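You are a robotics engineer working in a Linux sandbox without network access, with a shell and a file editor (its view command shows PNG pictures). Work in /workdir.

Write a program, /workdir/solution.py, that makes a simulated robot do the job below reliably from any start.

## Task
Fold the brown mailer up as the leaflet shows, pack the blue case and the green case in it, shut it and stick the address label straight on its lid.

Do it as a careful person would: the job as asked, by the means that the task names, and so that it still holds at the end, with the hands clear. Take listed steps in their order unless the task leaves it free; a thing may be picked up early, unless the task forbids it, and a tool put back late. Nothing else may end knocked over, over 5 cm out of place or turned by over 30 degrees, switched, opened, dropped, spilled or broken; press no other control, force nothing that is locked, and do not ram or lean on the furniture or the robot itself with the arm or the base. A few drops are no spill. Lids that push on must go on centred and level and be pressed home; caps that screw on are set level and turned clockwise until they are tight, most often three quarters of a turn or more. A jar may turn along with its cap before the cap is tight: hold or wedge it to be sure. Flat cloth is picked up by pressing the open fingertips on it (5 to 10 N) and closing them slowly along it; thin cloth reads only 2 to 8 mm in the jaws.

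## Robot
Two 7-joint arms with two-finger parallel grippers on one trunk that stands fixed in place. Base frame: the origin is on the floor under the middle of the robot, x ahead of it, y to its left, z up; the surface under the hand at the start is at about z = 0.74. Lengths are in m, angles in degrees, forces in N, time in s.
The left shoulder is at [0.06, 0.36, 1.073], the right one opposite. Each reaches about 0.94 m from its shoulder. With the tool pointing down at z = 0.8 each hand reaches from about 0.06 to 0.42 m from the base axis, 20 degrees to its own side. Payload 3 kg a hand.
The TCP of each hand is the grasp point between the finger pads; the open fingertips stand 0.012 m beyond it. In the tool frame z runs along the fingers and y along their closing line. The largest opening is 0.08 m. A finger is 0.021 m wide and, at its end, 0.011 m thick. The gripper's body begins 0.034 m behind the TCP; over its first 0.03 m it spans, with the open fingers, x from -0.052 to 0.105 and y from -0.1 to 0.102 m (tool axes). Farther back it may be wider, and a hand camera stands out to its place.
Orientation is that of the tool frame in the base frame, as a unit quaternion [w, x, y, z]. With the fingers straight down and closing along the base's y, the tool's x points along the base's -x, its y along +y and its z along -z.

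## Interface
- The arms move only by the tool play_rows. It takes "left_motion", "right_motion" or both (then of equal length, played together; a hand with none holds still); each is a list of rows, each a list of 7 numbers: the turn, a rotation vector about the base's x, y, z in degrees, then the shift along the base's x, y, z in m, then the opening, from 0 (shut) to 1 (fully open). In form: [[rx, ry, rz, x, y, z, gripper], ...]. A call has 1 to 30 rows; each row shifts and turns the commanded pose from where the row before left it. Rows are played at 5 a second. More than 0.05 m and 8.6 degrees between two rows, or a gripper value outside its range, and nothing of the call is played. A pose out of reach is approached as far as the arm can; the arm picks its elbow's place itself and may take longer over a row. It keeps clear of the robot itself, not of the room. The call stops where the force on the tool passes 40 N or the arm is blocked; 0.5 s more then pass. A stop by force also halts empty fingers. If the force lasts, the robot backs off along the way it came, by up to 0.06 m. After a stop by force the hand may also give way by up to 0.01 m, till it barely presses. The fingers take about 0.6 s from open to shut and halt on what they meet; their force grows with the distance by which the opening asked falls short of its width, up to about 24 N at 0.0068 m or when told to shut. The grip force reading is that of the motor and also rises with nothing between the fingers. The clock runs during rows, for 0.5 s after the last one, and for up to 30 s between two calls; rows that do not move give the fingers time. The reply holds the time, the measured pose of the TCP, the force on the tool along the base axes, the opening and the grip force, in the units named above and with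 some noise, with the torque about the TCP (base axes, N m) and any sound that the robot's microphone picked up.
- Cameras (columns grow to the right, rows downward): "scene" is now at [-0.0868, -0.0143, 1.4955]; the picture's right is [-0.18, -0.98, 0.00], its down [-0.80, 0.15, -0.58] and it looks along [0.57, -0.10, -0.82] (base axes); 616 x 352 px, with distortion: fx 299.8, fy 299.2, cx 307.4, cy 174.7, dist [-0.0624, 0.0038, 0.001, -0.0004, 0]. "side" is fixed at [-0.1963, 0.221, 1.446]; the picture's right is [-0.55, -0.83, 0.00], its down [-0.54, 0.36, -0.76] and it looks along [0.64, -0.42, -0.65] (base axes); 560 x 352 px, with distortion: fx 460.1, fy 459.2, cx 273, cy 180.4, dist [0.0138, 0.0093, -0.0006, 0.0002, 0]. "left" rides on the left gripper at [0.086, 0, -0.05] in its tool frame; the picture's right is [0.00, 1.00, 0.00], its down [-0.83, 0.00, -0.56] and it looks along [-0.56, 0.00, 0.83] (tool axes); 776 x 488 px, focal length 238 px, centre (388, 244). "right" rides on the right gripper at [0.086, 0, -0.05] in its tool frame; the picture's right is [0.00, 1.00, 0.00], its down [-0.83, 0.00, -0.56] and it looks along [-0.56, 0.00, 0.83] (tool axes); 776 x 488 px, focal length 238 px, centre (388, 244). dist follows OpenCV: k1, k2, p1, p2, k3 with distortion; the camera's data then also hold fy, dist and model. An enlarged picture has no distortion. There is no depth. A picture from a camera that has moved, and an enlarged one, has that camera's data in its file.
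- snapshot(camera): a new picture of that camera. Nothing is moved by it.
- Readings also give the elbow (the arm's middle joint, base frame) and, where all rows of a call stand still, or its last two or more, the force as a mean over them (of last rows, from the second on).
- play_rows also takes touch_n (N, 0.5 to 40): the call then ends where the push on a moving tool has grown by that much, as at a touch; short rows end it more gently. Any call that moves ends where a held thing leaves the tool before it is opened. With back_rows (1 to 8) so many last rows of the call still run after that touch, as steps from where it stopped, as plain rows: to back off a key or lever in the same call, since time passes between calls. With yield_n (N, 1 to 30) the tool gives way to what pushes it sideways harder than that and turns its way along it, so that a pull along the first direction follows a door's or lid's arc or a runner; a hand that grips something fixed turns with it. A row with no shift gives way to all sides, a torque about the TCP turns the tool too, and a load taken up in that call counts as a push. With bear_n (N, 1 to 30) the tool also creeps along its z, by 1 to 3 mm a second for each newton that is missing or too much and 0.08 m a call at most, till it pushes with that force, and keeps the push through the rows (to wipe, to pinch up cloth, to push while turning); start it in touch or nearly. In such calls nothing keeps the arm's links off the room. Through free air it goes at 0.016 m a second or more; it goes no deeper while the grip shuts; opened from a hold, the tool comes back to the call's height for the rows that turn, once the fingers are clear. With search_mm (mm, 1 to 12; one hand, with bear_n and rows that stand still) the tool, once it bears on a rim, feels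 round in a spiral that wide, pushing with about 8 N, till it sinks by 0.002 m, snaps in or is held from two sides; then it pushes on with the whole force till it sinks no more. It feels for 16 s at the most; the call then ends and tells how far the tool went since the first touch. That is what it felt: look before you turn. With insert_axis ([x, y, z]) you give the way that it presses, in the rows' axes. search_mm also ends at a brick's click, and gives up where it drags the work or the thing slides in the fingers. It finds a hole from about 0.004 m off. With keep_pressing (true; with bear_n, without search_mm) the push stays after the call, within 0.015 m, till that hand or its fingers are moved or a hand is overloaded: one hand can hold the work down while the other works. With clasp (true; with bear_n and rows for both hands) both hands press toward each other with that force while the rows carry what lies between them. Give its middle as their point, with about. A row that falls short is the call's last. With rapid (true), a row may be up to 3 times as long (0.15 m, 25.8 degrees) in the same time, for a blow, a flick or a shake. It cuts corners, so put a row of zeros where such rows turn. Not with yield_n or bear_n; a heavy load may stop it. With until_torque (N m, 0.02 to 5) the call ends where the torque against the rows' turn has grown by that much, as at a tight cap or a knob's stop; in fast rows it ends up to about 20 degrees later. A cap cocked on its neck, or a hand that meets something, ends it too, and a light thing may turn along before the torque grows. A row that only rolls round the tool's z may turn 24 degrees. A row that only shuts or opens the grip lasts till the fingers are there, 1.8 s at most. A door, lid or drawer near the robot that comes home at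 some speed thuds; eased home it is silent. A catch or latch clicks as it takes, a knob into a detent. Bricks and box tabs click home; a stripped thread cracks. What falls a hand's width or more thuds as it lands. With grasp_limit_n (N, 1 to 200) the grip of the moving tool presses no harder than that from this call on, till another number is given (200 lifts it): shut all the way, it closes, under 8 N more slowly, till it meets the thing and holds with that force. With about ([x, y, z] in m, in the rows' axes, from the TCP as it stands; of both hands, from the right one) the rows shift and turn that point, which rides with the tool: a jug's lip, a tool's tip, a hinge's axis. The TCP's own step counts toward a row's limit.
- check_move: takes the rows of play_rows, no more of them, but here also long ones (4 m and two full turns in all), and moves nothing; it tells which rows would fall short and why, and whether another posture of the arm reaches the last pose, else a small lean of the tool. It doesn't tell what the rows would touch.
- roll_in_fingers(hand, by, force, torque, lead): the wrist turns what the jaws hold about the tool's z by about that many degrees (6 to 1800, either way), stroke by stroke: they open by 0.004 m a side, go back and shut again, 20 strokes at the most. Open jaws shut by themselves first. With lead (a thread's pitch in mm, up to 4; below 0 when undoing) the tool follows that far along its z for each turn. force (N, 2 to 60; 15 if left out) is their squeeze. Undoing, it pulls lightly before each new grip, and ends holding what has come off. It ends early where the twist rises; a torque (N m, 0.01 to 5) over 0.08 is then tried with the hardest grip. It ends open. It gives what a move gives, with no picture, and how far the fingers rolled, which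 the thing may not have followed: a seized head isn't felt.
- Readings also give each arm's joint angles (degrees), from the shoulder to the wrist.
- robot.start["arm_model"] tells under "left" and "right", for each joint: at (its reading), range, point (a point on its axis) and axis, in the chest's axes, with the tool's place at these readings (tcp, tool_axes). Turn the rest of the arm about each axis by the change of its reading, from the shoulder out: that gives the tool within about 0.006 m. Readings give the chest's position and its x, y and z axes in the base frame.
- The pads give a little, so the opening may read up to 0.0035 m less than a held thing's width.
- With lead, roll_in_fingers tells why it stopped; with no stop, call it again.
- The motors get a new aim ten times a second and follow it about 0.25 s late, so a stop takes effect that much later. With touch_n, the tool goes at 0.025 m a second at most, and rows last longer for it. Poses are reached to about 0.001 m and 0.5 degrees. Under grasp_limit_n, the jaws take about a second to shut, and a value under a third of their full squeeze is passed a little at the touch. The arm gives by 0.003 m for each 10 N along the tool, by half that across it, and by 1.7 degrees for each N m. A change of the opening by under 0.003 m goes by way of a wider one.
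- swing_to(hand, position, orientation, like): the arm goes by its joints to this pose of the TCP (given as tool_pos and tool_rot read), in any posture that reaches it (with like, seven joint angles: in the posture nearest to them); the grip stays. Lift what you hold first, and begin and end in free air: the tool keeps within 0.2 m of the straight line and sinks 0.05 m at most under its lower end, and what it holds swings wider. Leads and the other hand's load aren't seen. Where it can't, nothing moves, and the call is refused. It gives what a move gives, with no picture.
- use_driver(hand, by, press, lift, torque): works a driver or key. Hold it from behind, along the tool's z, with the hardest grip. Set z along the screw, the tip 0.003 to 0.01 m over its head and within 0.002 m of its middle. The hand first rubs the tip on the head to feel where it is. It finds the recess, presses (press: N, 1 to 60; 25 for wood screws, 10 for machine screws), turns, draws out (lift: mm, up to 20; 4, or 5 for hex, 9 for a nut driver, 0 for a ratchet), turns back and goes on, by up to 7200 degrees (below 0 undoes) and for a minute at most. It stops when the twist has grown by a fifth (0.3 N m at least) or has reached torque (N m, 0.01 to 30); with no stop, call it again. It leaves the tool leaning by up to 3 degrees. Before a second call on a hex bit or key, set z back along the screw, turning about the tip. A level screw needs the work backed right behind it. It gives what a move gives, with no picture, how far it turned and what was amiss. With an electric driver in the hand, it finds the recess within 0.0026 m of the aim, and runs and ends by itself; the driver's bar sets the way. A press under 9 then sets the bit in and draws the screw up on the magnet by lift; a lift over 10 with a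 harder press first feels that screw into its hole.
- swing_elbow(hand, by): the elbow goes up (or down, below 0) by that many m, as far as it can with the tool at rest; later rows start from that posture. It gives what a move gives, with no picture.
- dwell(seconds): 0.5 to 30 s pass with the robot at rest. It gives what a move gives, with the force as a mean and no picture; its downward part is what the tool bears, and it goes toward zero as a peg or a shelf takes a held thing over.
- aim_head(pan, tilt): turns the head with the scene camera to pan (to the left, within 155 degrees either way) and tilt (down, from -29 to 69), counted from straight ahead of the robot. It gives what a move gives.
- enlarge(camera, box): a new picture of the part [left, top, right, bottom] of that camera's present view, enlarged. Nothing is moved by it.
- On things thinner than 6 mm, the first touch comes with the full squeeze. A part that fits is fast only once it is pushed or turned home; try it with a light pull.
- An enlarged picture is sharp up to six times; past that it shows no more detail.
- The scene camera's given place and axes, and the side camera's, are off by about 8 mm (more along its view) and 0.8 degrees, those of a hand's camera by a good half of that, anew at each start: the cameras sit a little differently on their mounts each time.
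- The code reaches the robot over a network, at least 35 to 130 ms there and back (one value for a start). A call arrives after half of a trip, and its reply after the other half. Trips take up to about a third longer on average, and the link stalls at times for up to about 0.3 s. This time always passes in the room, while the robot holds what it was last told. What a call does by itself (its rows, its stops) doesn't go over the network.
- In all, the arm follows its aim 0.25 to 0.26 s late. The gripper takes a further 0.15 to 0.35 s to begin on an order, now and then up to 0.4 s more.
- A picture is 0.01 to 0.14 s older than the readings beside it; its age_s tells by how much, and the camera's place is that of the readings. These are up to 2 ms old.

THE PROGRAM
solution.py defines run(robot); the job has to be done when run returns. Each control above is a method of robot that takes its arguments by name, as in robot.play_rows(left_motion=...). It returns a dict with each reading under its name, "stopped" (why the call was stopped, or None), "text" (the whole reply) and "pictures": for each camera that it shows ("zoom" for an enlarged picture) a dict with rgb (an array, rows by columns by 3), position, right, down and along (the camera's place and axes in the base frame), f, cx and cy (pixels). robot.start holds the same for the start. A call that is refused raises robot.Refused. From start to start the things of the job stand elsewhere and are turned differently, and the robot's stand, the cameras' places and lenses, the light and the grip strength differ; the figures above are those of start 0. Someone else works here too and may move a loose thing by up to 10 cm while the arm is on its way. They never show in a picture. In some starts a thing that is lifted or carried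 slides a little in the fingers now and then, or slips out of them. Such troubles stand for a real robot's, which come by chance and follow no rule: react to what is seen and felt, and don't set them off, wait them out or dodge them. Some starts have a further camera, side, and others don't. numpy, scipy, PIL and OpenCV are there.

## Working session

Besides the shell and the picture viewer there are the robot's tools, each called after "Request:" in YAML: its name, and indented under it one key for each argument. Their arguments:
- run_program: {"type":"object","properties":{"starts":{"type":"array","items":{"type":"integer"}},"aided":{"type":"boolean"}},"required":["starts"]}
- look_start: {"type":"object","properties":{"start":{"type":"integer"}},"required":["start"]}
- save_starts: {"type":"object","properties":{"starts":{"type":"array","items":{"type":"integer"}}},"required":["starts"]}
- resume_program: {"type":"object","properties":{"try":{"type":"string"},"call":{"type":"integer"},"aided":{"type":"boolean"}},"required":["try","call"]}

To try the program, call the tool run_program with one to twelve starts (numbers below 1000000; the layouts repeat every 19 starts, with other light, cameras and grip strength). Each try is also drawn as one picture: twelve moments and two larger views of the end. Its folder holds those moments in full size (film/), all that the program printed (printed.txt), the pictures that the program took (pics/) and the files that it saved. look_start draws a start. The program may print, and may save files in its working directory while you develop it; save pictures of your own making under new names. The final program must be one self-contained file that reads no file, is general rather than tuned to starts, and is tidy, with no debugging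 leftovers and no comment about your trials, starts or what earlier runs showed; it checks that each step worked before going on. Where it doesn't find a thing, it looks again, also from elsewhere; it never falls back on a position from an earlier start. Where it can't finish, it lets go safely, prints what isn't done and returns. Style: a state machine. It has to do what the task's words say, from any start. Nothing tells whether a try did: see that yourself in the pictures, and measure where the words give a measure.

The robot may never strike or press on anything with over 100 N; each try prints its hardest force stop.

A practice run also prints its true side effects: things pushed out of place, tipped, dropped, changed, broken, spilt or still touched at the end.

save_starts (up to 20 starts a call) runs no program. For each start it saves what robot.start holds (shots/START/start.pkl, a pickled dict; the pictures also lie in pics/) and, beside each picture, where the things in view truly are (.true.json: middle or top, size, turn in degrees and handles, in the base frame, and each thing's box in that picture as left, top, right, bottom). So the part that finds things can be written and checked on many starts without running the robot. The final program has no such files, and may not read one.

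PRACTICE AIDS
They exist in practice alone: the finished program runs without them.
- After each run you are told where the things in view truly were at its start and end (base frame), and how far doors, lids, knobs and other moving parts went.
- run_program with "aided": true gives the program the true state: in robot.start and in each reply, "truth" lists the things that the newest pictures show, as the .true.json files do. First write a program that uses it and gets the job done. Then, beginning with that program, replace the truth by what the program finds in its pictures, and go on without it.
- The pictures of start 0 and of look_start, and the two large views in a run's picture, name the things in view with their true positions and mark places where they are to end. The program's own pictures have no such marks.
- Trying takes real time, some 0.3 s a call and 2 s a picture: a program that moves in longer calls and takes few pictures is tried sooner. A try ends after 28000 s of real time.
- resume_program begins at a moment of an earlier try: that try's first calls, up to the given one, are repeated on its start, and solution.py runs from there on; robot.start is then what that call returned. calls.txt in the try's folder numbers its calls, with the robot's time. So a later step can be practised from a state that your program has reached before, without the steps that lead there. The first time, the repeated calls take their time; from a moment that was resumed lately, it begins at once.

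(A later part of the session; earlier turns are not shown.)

```bash
cd /workdir/dev; cat t.py; wc -l mock.py stub.py; sed -n 1,200p mock.py | cut -c1-260
```

```text
"""harness: exec library + mock"""
import sys,io,contextlib,re; sys.path.insert(0,'/workdir/dev')
from mock import Mock,FULL
for f in('core.py','kin.py','shape.py','fold.py'): exec(compile(open('/workdir/dev/'+f).read(),f,'exec'))
np.set_printoptions(precision=1,suppress=True,linewidth=200)
class MockEyes:
    def __init__(s,r,err): s.r=r; s.err=err; s.check_mailer()
    def check_mailer(s):
        t=s.r.truth()[0]; S=Site(vec(*t['centre'][:2],.74),t['yaw']); s.site=Site(S.point((*s.err[:2],0)),S.yaw+s.err[2]); s.angles={FULL[k]:v for k,v in s.r.ang().items()}
    def slopes(s): return s.angles['back wall'],s.angles['back wall']+s.angles['lid']
    def case(s,i): t=s.r.truth()[1+i]; return Site(vec(*t['centre'][:2],.74),t['yaw'])
def simple_swing(self,hand,pose,*later): self.swing_to(hand,pose,np.zeros(7))
Hands.swing=simple_swing; REC=[]
_play=Hands.play; VERB=[0]
def play(self,paths,*a,**k):
    f=sys._getframe(1)
    while f.f_code.co_name in('move','move_both','bear','play','carry'): f=f.f_back
    for h,p in paths.items(): REC.extend((h,f.f_code.co_name,x,None) for x in p)
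    out=_play(self,paths,*a,**k)
    if VERB[0] and f.f_code.co_name not in('travel','fly_over','hold','land','let_go'): self.robot.log('%s:%d w%.1f'%(f.f_code.co_name[:9],f.f_lineno,self.width(next(iter(paths)))))
    return out
Hands.play=play
def setup(err=(0,0,0),**kw):
    r=Mock(c=(.5,0),yaw=-90,edge=.2,**kw); H=Hands(r); E=MockEyes(r,err); G.r=r; G.E=E; return r,Worker(H,E,'left'),Worker(H,E,'right')
class G: pass
def par(f,jobs):
    import multiprocessing as mp
    global _w
    def _w(j):
        o=io.StringIO()
        with contextlib.redirect_stdout(o):
            try: f(*j)
            except Trouble as e: print('TROUBLE',e); G.r.log('x')
        return '%s\n%s'%(j,o.getvalue())
    with mp.Pool(2) as p:
        for s in p.imap(_w,jobs): print(s,end='',flush=True)
def boxed(err=(0,0,0),packed=False,cases=(),now={},**sets):
    S=dict(fw=76,bw=76,lid=12,tuck=-8,rfe=88,lfe=88,rbe=88,lbe=88,row=47,low=47,rwt=47,lwt=47,riw=58,liw=58); S.update(sets)
    r,L,R=setup(err,sets=S,now={**dict(fw=89,bw=89,row=89.5,low=89.5,rwt=90,lwt=90,riw=90.5,liw=90.5),**now},cases=[(.504,0,.7512,-90),(.504,0,.7674,-90)] if packed else cases)
    log=r.log
    def short(t):
        o=io.StringIO()
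        with contextlib.redirect_stdout(o): log(t)
        print(re.sub(r' ([lr]([fb]e|ow|wt|iw))=\S+|latch','',o.getvalue()),end='')
    r.log=short; return r,L,R
  179 mock.py
   95 stub.py
  274 total
"""Offline mock: blank with plastic creases + two floating compliant hands, robot-like API."""
import numpy as np, mujoco, cv2, ast
from scipy.spatial.transform import Rotation as Rot
A=np.array
def arc(cx,cy,r,a0,a1,n=4): return [(cx+r*np.cos(a),cy+r*np.sin(a)) for a in np.radians(np.linspace(a0,a1,n))]
def rect(x0,x1,y0,y1): return [(x0,y0),(x1,y0),(x1,y1),(x0,y1)]
MU=[.85]
P={}  # name: parent, pivot, axis, polys, crease length
P['base']=(None,None,None,[rect(-74.5,74.5,-45.6,45.6)]+[[(s*x,y) for x,y in q] for s in(1,-1) for q in(rect(74.5,83.2,11,45.6),rect(74.5,83.2,-45.6,-11),rect(79.5,83.2,-11,11))],0)
P['fw']=('base',(0,-45.6),(-1,0),[rect(-80,-11,-103.5,-45.6),rect(11,80,-103.5,-45.6),rect(-11,11,-93,-45.6)],160)
P['bw']=('base',(0,45.6),(1,0),[rect(-80,80,45.6,103.6)],160)
P['lid']=('bw',(0,103.6),(1,0),[rect(-72,72,103.6,191.2)],144)
P['tuck']=('lid',(0,191.2),(1,0),[[(-67.5,191.2),(67.5,191.2)]+arc(47.5,222,20,0,90)+arc(-47.5,222,20,90,180)],135)
for s,n in((1,'r'),(-1,'l')):
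    m=lambda q:[(s*x,y) for x,y in q]
    ear=[(80,49),(121,49),(121,86),(97,101.5),(80,101.5)]
    P[n+'fe']=('fw',(s*80,-75),(0,-s),[m([(x,-y) for x,y in ear])],52)
    P[n+'be']=('bw',(s*80,75),(0,-s),[m(ear)],52)
    P[n+'ow']=('base',(s*83.2,0),(0,-s),[m(rect(83.2,141.3,-46.5,46.5))],91)
    P[n+'wt']=(n+'ow',(s*141.3,0),(0,-s),[m(rect(141.3,148,-42.5,42.5))],85)
    P[n+'iw']=(n+'wt',(s*148,0),(0,-s),[m([(148,-42.3),(204.5,-39.5),(204.5,39.5),(148,42.3)]),m(rect(204.5,207.5,-9,9))],85)
    P[n+'w']=('lid',(s*72,145),(0,-s),[m([(72,106),(88,111),(103,121),(114,132),(121,143),(121,167),(72,184)])],78)
FULL={'fw':'front wall','bw':'back wall','lid':'lid','tuck':'tuck flap'}
for n,w in(('r','right'),('l','left')): FULL.update({n+'fe':w+' front ear',n+'be':w+' back ear',n+'ow':w+' outer wall',n+'wt':w+' wall top',n+'iw':w+' inner wall',n+'w':w+' lid wing'})
SETX=[0,14,21,31,40,58,88,113,132,141,147,180,400]; SETY=[0,0,4,10,15.5,27,44.5,59,72,78,83,104,320]
MX=[0,6,12,21,40,88,147,400]; MY=[0,.042,.065,.095,.135,.185,.23,.26]
def vs(v): return ' '.join('%.6f'%x for x in np.ravel(v))
def build(c,yaw,edge,cases):
    meshes=[]
    def mesh(v): meshes.append('<mesh name="m%d" vertex="%s"/>'%(len(meshes),vs(A(v)/1000))); return 'm%d'%(len(meshes)-1)
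    def panel(n):
        par,piv,ax,polys,L=P[n]
        s='<body name="%s" %s>'%(n,'pos="%f %f 0.7415" euler="0 0 %f"'%(c[0],c[1],yaw) if par is None else '')
        s+='<joint type="free" damping="0.00002"/>' if par is None else '<joint name="%s" pos="%s" axis="%s" armature="0.00001" damping="%f" range="-170 178"/>'%(n,vs(A([*piv,0])/1000),vs([*ax,0]),L*1e-5)
        for i,q in enumerate(polys): s+='<geom name="%s.%d" type="mesh" mesh="%s" density="150" friction="0.45" rgba=".8 .6 .38 1"/>'%(n,i,mesh([(x,y,z) for x,y in q for z in(-1.5,1.5)]))
        if n=='base': s+='<site name="rslot" pos=".0765 0 0" size=".001"/><site name="lslot" pos="-.0765 0 0" size=".001"/>'
        if n[1:]=='iw': s+='<site name="%s" pos="%f 0 0" size=".001"/>'%(n,.206 if n[0]=='r' else -.206)
        return s+''.join(panel(k) for k in P if P[k][0]==n)+'</body>'
    def hand(h,y):
        g=lambda n,v,col,mu=MU[0]:'<body gravcomp="1"><geom name="%s.%s" type="mesh" mesh="%s" mass=".001" priority="1" friction="%f .004" condim="4" rgba="%s 1" contype="%d" conaffinity="%d"/></body>'%(h,n,mesh(v),mu,col,2 if h=='left' else 4,5 if h=='left' e
        box=lambda x,y,z:[(a,b,c_) for a in x for b in y for c_ in z]
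        s='<body name="%s" pos="0.45 %f 1.02" quat="0 0 1 0" gravcomp="1"><joint type="free"/><inertial pos="0 0 0" mass="3" diaginertia=".03 .03 .03"/>'%(h,y)
        s+=g('body',[(a*t,b*w,z) for t,w,z in((14,98,-34),(20,102,-40),(23,102,-60),(27,100,-85),(27,80,-110)) for a in(1,-1) for b in(1,-1)],'.9 .9 .9',.6)
        s+=g('block',box((-52,-20),(-13,13),(-46,-83)),'.6 .6 .9',.6)
        Rc=Rot.from_euler('y',-34,degrees=True).as_matrix()
        s+=g('cam',A(box((-12.5,12.5),(-12.5,12.5),(-12.5,12.5)))@Rc.T+[95,0,-67],'.9 .3 .3',.6)
        s+=g('stick',[(x,b,z+d) for x,z in((30,-97),(85,-72)) for b in(-6,6) for d in(-5,5)],'.5 .3 .3',.6)
        s+=g('link7',[(x,y_,z) for x,y_ in arc(0,0,45,0,330,12) for z in(-110,-260)],'.8 .8 .8',.6)
        for k in(1,-1):
            s+='<body name="%s%d" gravcomp="1"><joint name="%s%d" type="slide" axis="0 %d 0" range="0 .04" damping="60" armature=".5"/><inertial pos="0 0 0" mass=".05" diaginertia="1e-5 1e-5 1e-5"/>'%(h,k,h,k,k)
            s+=g('fin%d'%k,[(a*t,k*y_,z) for t,ys,z in((8.75,(1.2,11),12),(10.5,(1.5,25),-23),(10.5,(1.5,26),-36)) for a in(1,-1) for y_ in ys],'.35 .35 .35')
            s+=g('pad%d'%k,box((-8.5,8.5),(0,8*k),(-6,11.2)),'.15 .15 .15')+'</body>'
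        return s+'</body>'
    body=panel('base')+hand('left',.25)+hand('right',-.3)
    for i,(x,y,z,a) in enumerate(cases): body+='<body name="case%d" pos="%f %f %f" euler="0 0 %f"><freejoint/><geom name="case%d." type="box" size=".049 .026 .008" mass=".05" friction=".45" rgba="%s 1"/></body>'%(i,x,y,z,a,i,('.2 .3 .9','.2 .8 .4')[i])
    ex=''.join('<exclude body1="%s1" body2="%s-1"/>'%(h,h) for h in('left','right'))+'<exclude body1="row" body2="riw"/><exclude body1="low" body2="liw"/>'*0
    eq=''.join('<joint joint1="%s1" joint2="%s-1" solref=".004 1" solimp=".999 .9999 .001"/>'%(h,h) for h in('left','right'))
    eq+=''.join('<connect site1="%siw" site2="%sslot" active="false" solref=".01 1"/>'%(n,n) for n in 'rl')
    return mujoco.MjModel.from_xml_string('''<mujoco><option timestep="0.002" integrator="implicitfast" cone="elliptic" impratio="100"/>
<default><geom solref=".005 1" solimp=".98 .995 .001"/></default><asset>%s</asset><worldbody>
<geom name="table." type="box" size=".4 .9 .02" pos="%f 0 .72" priority="1" friction=".3" rgba=".55 .62 .66 1"/>%s</worldbody><contact>%s</contact><equality>%s</equality></mujoco>'''%(''.join(meshes),edge+.4,body,ex,eq))
class Mock:
    class Refused(Exception): pass
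    def __init__(s,c=(.5,0),yaw=-90,edge=.35,cases=(),law='plateau',seed=0,sets=None,gain=1,dahl=1.,now=None):
        s.m=m=build(c,yaw,edge,cases); s.d=d=mujoco.MjData(m); s.rng=np.random.default_rng(seed); s.law=law; s.nc=len(cases)
        s.J=[n for n in P if n!='base']; s.jid=A([m.joint(n).id for n in s.J]); s.qa=m.jnt_qposadr[s.jid]; s.L=A([P[n][4] for n in s.J])/160*gain
        s.peak=np.zeros(len(s.J))+14.; s.rest=np.zeros(len(s.J)); s.latch={'r':False,'l':False}
        for n,v in (sets or {}).items():
            i=s.J.index(n); s.rest[i]=v; s.peak[i]=max(14,np.interp(abs(v),SETY[1:],SETX[1:])); d.qpos[s.qa[i]]=np.radians(v)
        for n,v in (now or {}).items(): d.qpos[s.qa[s.J.index(n)]]=np.radians(v)
        s.dahl=np.sign(s.rest)*dahl; s.th=np.degrees(d.qpos[s.qa])
        s.H={}
        for h in('left','right'):
            b=m.body(h); da=m.jnt_dofadr[b.jntadr[0]]; m.dof_damping[da:da+3]=170; m.dof_damping[da+3:da+6]=2
            f=[m.joint(h+k).id for k in('1','-1')]; d.qpos[m.jnt_qposadr[f]]=.04
            s.H[h]=dict(b=b.id,da=da,qa=m.jnt_qposadr[b.jntadr[0]],fq=m.jnt_qposadr[f],fd=m.jnt_dofadr[f],g=1.,lim=24.,keep=False,F=np.zeros(3),T=np.zeros(3),gf=0,off=np.zeros(3))
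        for h,H in s.H.items(): H['p'],H['R']=s.pose(h); H['ap'],H['aR']=s.pose(h)
        s.frames=[]; s.film=0; s.touch={}; s.sounds=[]; s.hi=np.zeros(len(s.J)); s.view=dict(); s.maxF=0
        s.step(.3); s.start=s.reply(None); s.start['arm_model']=ast.literal_eval(open('/workdir/runs/002_start4/printed.txt').read().split('\n')[1]); s.start['pictures']={}
    def pose(s,h): b=s.H[h]['b']; return s.d.xpos[b].copy(),s.d.xmat[b].reshape(3,3).copy()
    def creases(s):
        th=np.degrees(s.d.qpos[s.qa]); s.hi=np.maximum(s.hi,th)
        s.peak=np.maximum(s.peak,abs(th)); e=s.peak-np.interp(s.peak,SETX,SETY)
        s.rest=np.clip(s.rest,th-e,th+e)
        band=.5+.1*abs(s.rest); s.dahl=np.clip(s.dahl-(th-s.th)/2.5,-1,1); s.th=th
        k=np.interp(s.peak,MX,MY)/(e+2*band)
        s.m.jnt_stiffness[s.jid]=k*s.L*57.3; s.m.qpos_spring[s.qa]=np.radians(s.rest+band*(s.dahl-np.sign(s.rest)))
        for i,n in enumerate('rl'):
            if not s.latch[n] and th[s.J.index(n+'iw')]>50 and np.linalg.norm(s.d.site_xpos[s.m.site(n+'iw').id]-s.d.site_xpos[s.m.site(n+'slot').id])<.003: s.latch[n]=True; s.sounds.append('a click'); s.d.eq_active[2+i]=1
    def step(s,T,fn=None):
        m,d=s.m,s.d; n=max(1,int(round(T/.008))); e=np.zeros(3); q=np.zeros(4); q2=np.zeros(4)
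        for i in range(n):
            if fn: fn((i+1)/n)
            for h,H in s.H.items():
                p,R=s.pose(h); H['ap']+=(H['p']-H['ap'])*.06; mujoco.mju_mat2Quat(q,(H['R']@H['aR'].T).ravel()); mujoco.mju_quat2Vel(e,q,1)
                mujoco.mju_axisAngle2Quat(q2,e/(np.linalg.norm(e)+1e-12),np.linalg.norm(e)*.06); M=np.zeros(9); mujoco.mju_quat2Mat(M,q2); H['aR']=M.reshape(3,3)@H['aR']
                mujoco.mju_mat2Quat(q,(H['aR']@R.T).ravel()); mujoco.mju_quat2Vel(e,q,1)
                F=2600*(H['ap']+H['off']-p); Tq=34*e; d.xfrc_applied[H['b']]=[*F,*Tq]; v=d.qvel[H['da']:H['da']+6]
                H['F']=H['F']*.8+.2*(170*v[:3]-F); H['T']=H['T']*.8+.2*(2*R@v[3:]-Tq)
                w=d.qpos[H['fq']].sum(); H['gf']=np.clip((H['g']*.08-w)*3500,-H['lim'],24); d.qfrc_applied[H['fd']]=H['gf']; m.dof_damping[H['fd']]=300
            s.creases()
            mujoco.mj_step(m,d,4)
            if i%5==0:
                f=np.zeros(6)
                for j in range(d.ncon):
                    a,b=sorted([m.geom(int(g)).name for g in d.contact[j].geom],key=lambda x:not x.startswith(('left','right')))
                    if a.startswith(('left','right')):
                        mujoco.mj_contactForce(m,d,j,f); k=a[0].upper()+a.split('.')[1][:3]+'-'+(b if b.startswith(('left','right')) else b.split('.')[0]); s.touch[k]=max(s.touch.get(k,0),f[0])
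            if s.film and d.time>=s.nextf: s.nextf+=s.film; s.shot()
    def ang(s): return dict(zip(s.J,np.degrees(s.d.qpos[s.qa])))
    def truth(s):
        b=s.m.body('base').id; R=s.d.xmat[b].reshape(3,3)
        T=[dict(name='brown mailer',centre=s.d.xpos[b].tolist(),yaw=np.degrees(np.arctan2(R[1,0],R[0,0])),tilt=np.degrees(np.arccos(min(1,R[2,2]))),exact=True)]
        for i in range(s.nc):
            b=s.m.body('case%d'%i).id; R=s.d.xmat[b].reshape(3,3); T.append(dict(name='case',centre=s.d.xpos[b].tolist(),yaw=np.degrees(np.arctan2(R[1,0],R[0,0]))))
        return T+[dict(name='brown mailer '+FULL[n],now=a) for n,a in s.ang().items()]
    def reply(s,stopped):
        r=dict(clock=round(s.d.time,1),stopped=stopped,text='\n'.join('sound: '+x for x in s.sounds),truth=s.truth(),pictures={}); s.sounds=[]
        r['chest position']=[0,0,1.0723]; r['chest axes']=np.eye(3).tolist()
        for h,H in s.H.items():
            p,R=s.pose(h); q=Rot.from_matrix(R).as_quat()
            r.update({h+'_tool_pos':p-H['off'],h+'_tool_rot':[q[3],*q[:3]],h+'_force':H['F'].copy(),h+'_ft_torque':H['T'].copy(),h+'_gripper_width':s.d.qpos[H['fq']].sum(),h+'_gripper_force':abs(H['gf']),h+'_joint angles':H.get('q',[-30,0,0,120,0,50,0])})
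        return r
    def reset(s,h): H=s.H[h]; H['p'],H['R']=s.pose(h); H['p']=H['p']-H['off']; H['keep']=False
    def play_rows(s,left_motion=None,right_motion=None,touch_n=None,bear_n=None,keep_pressing=False,grasp_limit_n=None,rapid=False,insert_axis=None):
        rows={h:A(v,float) for h,v in(('left',left_motion),('right',right_motion)) if v is not None}; N=len(next(iter(rows.values()))); assert N<=30; stop=None
        for h,v in rows.items():
            assert (np.linalg.norm(v[:,:3],axis=1)<=8.6).all() and (np.linalg.norm(v[:,3:6],axis=1)<=.05).all() and (v[:,6]>=0).all() and (v[:,6]<=1).all()
            if s.H[h]['keep']: s.reset(h)
            if grasp_limit_n: s.H[h]['lim']=min(24,grasp_limit_n)
        F0={h:s.H[h]['F'].copy() for h in rows}
        for i in range(N):
            T=max(.2,max(np.linalg.norm(v[i,3:6]) for v in rows.values())/.025) if touch_n else .2
            for h,v in rows.items():
                if not v[i,:6].any() and abs(v[i,6]-s.H[h]['g'])>.04: T=max(T,.9)
            n=int(round(T/.04))
            for k in range(n):
                for h,v in rows.items():
                    H=s.H[h]; H['p']=H['p']+v[i,3:6]/n; H['R']=Rot.from_rotvec(v[i,:3]/n,degrees=True).as_matrix()@H['R']; H['g']=v[i,6]
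                    if bear_n: z=H['R'][:,2] if insert_axis is None else A(insert_axis); H['p']=H['p']+z*(.016 if -H['F']@z<.4 and not v[i,:6].any() else np.clip((bear_n+H['F']@z)*.001,-.02,.02))*.04
                    if touch_n and np.linalg.norm(H['F']-F0[h])>touch_n: stop='touch'
                for H in s.H.values():
                    s.maxF=max(s.maxF,np.linalg.norm(H['F']))
                    if np.linalg.norm(H['F'])>40: stop='force'
                if stop: break
                s.step(.04)
            if stop: break
        if stop:
            for h in s.H:
                if stop=='force' or not s.H[h]['keep']: s.reset(h)
        s.step(.5); r=s.reply(stop)
        if bear_n:
            for h in rows:
                if keep_pressing: s.H[h]['keep']=True
        return r
    def dwell(s,seconds): s.step(seconds); return s.reply(None)
    def swing_to(s,hand,position,orientation,like=None):
        H=s.H[hand]; H['q']=like; s.d.qpos[H['qa']:H['qa']+7]=[*position,*orientation]; mujoco.mj_forward(s.m,s.d); H['p'],H['R']=s.pose(hand); H['ap'],H['aR']=s.pose(hand); H['keep']=False; s.step(.1); return s.reply(None)
    def snapshot(s,camera): return dict(truth=s.truth(),pictures={},text='',stopped=None)
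    enlarge=lambda s,camera,box:s.snapshot(camera)
    def log(s,t=''):
        a=s.ang(); T=s.truth()[0]
        print('%-10s t=%.0f'%(t,s.d.time),' '.join('%s=%.0f%s'%(n,a[n],'(%.0f)'%h if h>a[n]+6 else '') for n,h in zip(s.J,s.hi) if abs(a[n])>1.5 or h>8),'| at %.1f %.1f z%.1f yaw%.1f tilt%.0f'%(*(A(T['centre'])*1000-[500,0,741.5]),T['yaw']+90,T['tilt']),'latch
        s.touch={}; s.hi=np.degrees(s.d.qpos[s.qa])
    def roll(s,dt,**view): s.film=dt; s.nextf=s.d.time; s.view=view
    def shot(s,**kw):
        v=dict(az=-25,el=25,at=(.52,0,.81),size=.42,W=300,Hh=230); v.update(s.view); v.update(kw); W,Hh=v['W'],v['Hh']
        az,el=np.radians([v['az'],v['el']]); f=A([np.cos(el)*np.cos(az),-np.cos(el)*np.sin(az),-np.sin(el)]); r=np.cross(f,[0,0,1]); r/=np.linalg.norm(r); dn=np.cross(f,r); D=1.5
        u,w=np.meshgrid((np.arange(W)-W/2)/W*v['size']/D,(np.arange(Hh)-Hh/2)/W*v['size']/D); V=(f+u[...,None]*r+w[...,None]*dn).reshape(-1,3); V/=np.linalg.norm(V,axis=1)[:,None]
        g=np.zeros(len(V),np.int32); dist=np.zeros(len(V)); nr=np.zeros(len(V)*3)
        mujoco.mj_multiRay(s.m,s.d,A(v['at'])-D*f,V.ravel(),None,1,-1,g,dist,nr,len(V),5)
        sh=.45+.55*abs(nr.reshape(-1,3)@A([-.5,.3,.81])); im=(s.m.geom_rgba[g,2::-1]*sh[:,None]*255*(g>=0)[:,None]).reshape(Hh,W,3); bid=s.m.geom_bodyid[g].reshape(Hh,W)
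        im[1:][bid[1:]!=bid[:-1]]*=.4; im[:,1:][bid[:,1:]!=bid[:,:-1]]*=.4; im=im.astype('u1').copy(); cv2.putText(im,'%.1f'%s.d.time,(2,12),0,.45,(0,255,255),1); s.frames.append(im)
    def save(s,cols=5,path='/tmp/m.png'):
        F=s.frames+[s.frames[0]*0]*(-len(s.frames)%cols); cv2.imwrite(path,np.vstack([np.hstack(F[i:i+cols]) for i in range(0,len(F),cols)]))
if __name__=='__main__':
    import time
    t=time.time(); r=Mock(sets=dict(fw=80,bw=80,rfe=90,rbe=90,riw=20)); r.step(1); print(time.time()-t); r.log(); t=time.time(); r.shot(size=.8); r.shot(az=60); print(time.time()-t); r.save(2)
```

```bash
cd /workdir/dev; cat stub.py | cut -c1-260; cat rp.py | cut -c1-240
```

```text
"""kinematic dry run of the whole job: python stub.py layouts"""
import pickle,sys,io,contextlib,multiprocessing as mp,traceback
from lay import things
for f in('core.py','kin.py','shape.py','fold.py','job.py','consts.py'): exec(compile(open('/workdir/dev/'+f).read(),f,'exec'))
def caller():
    fr=sys._getframe(2); out=[]
    while fr: out.append(fr.f_code.co_name); fr=fr.f_back
    return out
class R:
    class Refused(Exception): pass
    def __init__(s,k):
        s.start=st=dict(pickle.load(open(f'/workdir/shots/{k}/start.pkl','rb'))); st['arm_model']=MODEL; s.s=dict(st,text='',stopped=None); s.A={h:Arm(h,MODEL[h],st) for h in HANDS}; s.notes={}; s.t=0
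        s.q={h:np.radians(st[h+'_joint angles']) for h in HANDS}; s.P={h:s.A[h].chain(s.q[h])[0] for h in HANDS}; s.w={h:.08 for h in HANDS}; s.wall=LAYOUTS[k][1]-.015; s.A['right'].wall=s.wall; s.out()
    def out(s):
        for h in HANDS:
            q=Rotation.from_matrix(s.P[h].R).as_quat(); s.s.update({h+'_tool_pos':s.P[h].p,h+'_tool_rot':[q[3],*q[:3]],h+'_gripper_width':s.w[h],h+'_joint angles':np.degrees(s.q[h]),h+'_force':[0,0,24*(getattr(s,'keep',0)==h)]})
        return dict(s.s)
    def note(s,what,v,h):
        c=caller(); n=[x for x in c if x in vars(Worker) and x not in('move','bear','land','carry','travel','approach','fly_over') or x=='drag']; k=(G.state[:8],h[0],n[0] if n else '',what)
        if V and k not in s.notes and what!='q4':
            fr=sys._getframe(1); ls=[]
            while fr: ls+=['%s:%d'%(fr.f_code.co_name,fr.f_lineno)]*(fr.f_code.co_filename=='fold.py' and fr.f_code.co_name!='move'); fr=fr.f_back
            G.v.append('     ! %s %s %s q%s p%s'%(k,round(v),ls[:3],np.degrees(s.q[h]).round().astype(int),(s.P[h].p*1000).round().astype(int)))
        s.notes[k]=min(s.notes.get(k,999),v)
    def check(s,h):
        o=HANDS[h=='left']; g=s.A[h].gap(s.q[h],s.A[o],s.q[o]); w=s.A[h].wall_gap(s.q[h]); q4=np.degrees(s.q[h][3])
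        if g<12: s.note('gap',g,h)
        if w<3: s.note('wall',w,h)
        if q4>166: s.note('q4',-q4,h)
    def play_rows(s,**k):
        c=caller(); s.s['text']='click' if 'latch_side' in c else ''
        for h in HANDS:
            rows=k.get(h+'_motion',[]); assert len(rows)<=30
            if rows: s.t+=(.2*len(rows)+.6)/(1+('left_motion' in k and 'right_motion' in k))
            if rows and getattr(s,'keep',0)==h: s.keep=0
            if rows and k.get('keep_pressing'): s.keep=h
            for r in rows:
                assert np.linalg.norm(r[:3])<=8.6 and np.linalg.norm(r[3:6])<=0.05 and 0<=r[6]<=1,r
                s.P[h]=Pose(s.P[h].p+r[3:6],Rotation.from_rotvec(r[:3],degrees=True).as_matrix()@s.P[h].R,0); s.w[h]=max(r[6]*.08,.051 if {'take_case','carry'}&set(c) else .002)
                q=s.A[h].follow(s.q[h],[s.P[h]])
                if q is None: s.note('REACH',0,h)
                else: s.q[h]=q[-1]
                s.check(h)
        return s.out()
    def swing_to(s,hand,position,orientation,like):
        s.t+=3; a=s.q[hand]
        if G.state.startswith(V): G.v.append('   %s %s swing %s'%(G.state,hand,np.degrees(np.radians(like)).round().astype(int)))
        for q in np.linspace(a,np.radians(like),10): s.q[hand]=q; s.check(hand)
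        if abs(a-s.q[hand])[:6].max()>np.radians(130): s.note('bigswing',-np.degrees(abs(a-s.q[hand]).max()),hand)
        s.P[hand]=Pose(vec(*position),Rotation.from_quat([*orientation[1:],orientation[0]]).as_matrix(),0); return s.out()
class G: state=''
V=tuple(sys.argv[2].split(',')) if len(sys.argv)>2 else ()
class Eyes:
    def __init__(s,r,h):
        T=things(G.k); g=lambda n:[Site(vec(*t['c'][:2],TABLE),t['yaw']) for t in T if t['name']==n]
        s.site=g('brown mailer')[0]; s.cases=dict(zip(CASES,g('case'))); s.label=g('address label')[0]; G.E=s; s.n=0
        s.angles=type('A',(),{'__getitem__':lambda _,k:(95 if 'expect' in caller() or 'raise_side' in caller() else 80 if k in('front wall',) else 30 if k=='tuck flap' else 0)})()
    def check_mailer(s): s.n+=1
    def slopes(s): return 84,92
    def survey(s): return *LAYOUTS[G.k][:2],s.label
    def find_case(s,c): G.c=c; return s.cases[c]
    def check_packed(s,c): pass
    def find_label(s): return s.label
    def find_stuck_label(s): return Site(s.site.point((19,0,0)),s.site.yaw)
_drag=drag
def drag(hands,eyes,places,shift,by):
    _drag(hands,eyes,places,shift,by); m=eyes.site.point(MIDDLE)+shift*.73; yaw=eyes.site.yaw+by*.73; eyes.site=Site(m-Site(m*0,yaw).point(MIDDLE),yaw)
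_draw=Worker.draw
def draw(s,goal): _draw(s,goal); G.E.site=Site(goal.origin+vec(*DXY,0),goal.yaw+DYAW)
Worker.draw=draw
import os; DYAW=float(os.environ.get('DYAW',0)); DXY=eval(os.environ.get('DXY','0,0'))
_park=Worker.park_case
def park(s,place,o): _park(s,place,o); G.E.cases[G.c]=place
Worker.park_case=park
_sw=Hands.swing
def sw(s,hand,*path):
    try: return _sw(s,hand,*path)
    except Trouble:
        a=s.arms[hand]; o=HANDS[hand=='left']; P=a.postures(list(path)); G.v.append('   NOWAY %s %s now %s'%(hand,[p.p.round(3) for p in path],np.degrees(s.joints(hand)).round())+''.join('\n      %.1f %s gap %.0f wall %.0f'%(c,np.degrees(q).round(),a.gap(q,s.a
Hands.swing=sw
def one(k):
    G.k=k; G.v=[]; r=R(k); o=io.StringIO()
    with contextlib.redirect_stdout(o):
        try:
            job=Job(r)
            def told(st,f):
                def g(): G.state=st.name; return f()
                return g
            job.steps={k:told(k,f) for k,f in job.steps.items()}; job.run()
        except KeyboardInterrupt: print('NOWAY',G.state,G.v[-1])
        except Exception: traceback.print_exc(file=o)
    if V: return '\n'.join([str(k)]+G.v)
    return '%d t%.0f looks %d %s  %s'%(k,r.t,G.E.n,o.getvalue().strip()[:600].replace('The mailer is folded, packed, shut and labelled.','ok'),'; '.join('%s %.0f'%(' '.join(a),abs(v) if a[3] in('q4','bigswing') else v) for a,v in r.notes.items()))
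with mp.Pool(2) as p:
    for s in p.imap(one,eval(sys.argv[1])): print(s,flush=True)
"""rp.py dirs [first last] : replays the recorded looks through the eyes"""
from off import *
import pickle
def foreseen(l,prev,E):
    st,by=l['state'],l['by']; h='left' if st.startswith('LEFT') else 'right'; pb=prev['by'] if prev else ''; ps=prev['state'] if prev else ''; ph='left' if ps.startswith('LEFT') else 'right'
    if pb=='raise_flap':
        return {'FRONT_FLAP':{'front wall':35},'TUCK_FLAP':{'tuck flap':38,'lid':0,'back wall':0}}.get(ps) or {ph+' wall top':15,ph+' inner wall':20,ph+' outer wall':0}
    if pb=='pinch_tuck': return {'back wall':68,'lid':8,'tuck flap':0}
    if pb=='crease_wall':
        w='back' if ps=='BACK_WALL' else 'front'; return {w+' wall':82,'left %s ear'%w:-14,'right %s ear'%w:-14,**({'lid':5,'left lid wing':0,'right lid wing':0} if w=='back' else {})}
    if pb=='nudge_back_wall': return {'back wall':85}
    if pb=='fold_ear': return {ph+(' front ear' if E.angles[ph+' front ear']<65 else ' back ear'):92}
    if pb=='roll_side': return {ph+' outer wall':90,ph+' wall top':95,ph+' inner wall':85}
    if pb=='pack_case': return {'lid':-14}
    if pb=='fold_wing': return {ph+' lid wing':98,'lid':0}
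    if pb=='crease_tuck': return {'tuck flap':52,'lid':5}
    if pb=='tip_lid': return {'lid':93,'tuck flap':92}
    return {}
class Rep(Eyes):
    def picture(s,camera,about,radius): return load(next(f for f in s.l['files'] if cam(f)==camera))
    def views(s,*a,**k): s.V=Eyes.views(s,*a,**k); return s.V
def one(d,first=0,last=999,show=()):
    L=looks(d); H=hands_of(L); E=Rep(None,H); prev=None; out=[]; ims=[]; t0=time.time(); rows=[]
    for i,l in enumerate(L['looks'][:last+1]):
        E.l=l; H.reply=l['reply']
        if l['kind']!='mailer' : continue
        T=tstate(l); err=''
        try:
            if i==0: E.survey()
            else:
                if len(rows)>1 and rows[-1]['state']!=rows[-2]['state'] and rows[-1]['state']!='RIGHT_WALL' or l['state']!=prev['state']: E.settle()
                E.foresee(foreseen(l,prev,E))
                if prev['state']=='ARRANGE' or prev['by']=='draw':
                    P=tstate(prev); E.site=site_of(E.state(E.site,{})+(T-P)[:3]*[.8,.8,0]+[0,0,.85*wrap(T[2]-P[2])])
                E.check_mailer()
        except Trouble as t: err=str(t)
        if err and (i==0 or all(r['err'] for r in rows[-3:])): out.append('%s LOST %d %s'%(d,i,err)); return out,rows
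        prev=l; S=E.site; e=np.r_[site_of(T).local(S.origin)[:2],wrap(S.yaw-T[2])]
        A={n:(E.angles[n],l['angles'][n]) for n in l['fresh']}
        rows.append(dict(i=i,state=l['state'],by=l['by'],e=e,A=A,m=E.fit.matched,err=err))
        if i>=first: out.append('%3d %-10s %-12s m%.2f e%s %s %s'%(i,l['state'],l['by'][:12],E.fit.matched,e,' '.join('%s=%.0f(%.0f)'%(short(n),*a) for n,a in A.items() if abs(a[0]-a[1])>4),err))
        if i in show:
            E.cameras.correct(E.V); ims+=[draw(v,M,E.fit.state,draw(v,M,T,col=(0,0,255))) for v in E.V]
    out.append('%s cams %s  %.1fs/look'%(d,E.cameras.errors,(time.time()-t0)/len(rows)))
    if ims: sheet(ims)
    return out,rows
if __name__=='__main__':
    if sys.argv[1]=='all':
        from multiprocessing import Pool
        R={}; DIRS=[d for d in DIRS if len(sys.argv)<3 or d[8:] in sys.argv[2].split(',')]
        for d,r in zip(DIRS,Pool(2).imap(one,DIRS)): R[d]=r; pickle.dump(R,open('/tmp/rp.pkl','wb'))
    else: print('\n'.join(one('../data/'+sys.argv[1],*map(eval,sys.argv[2:]))[0]))
```

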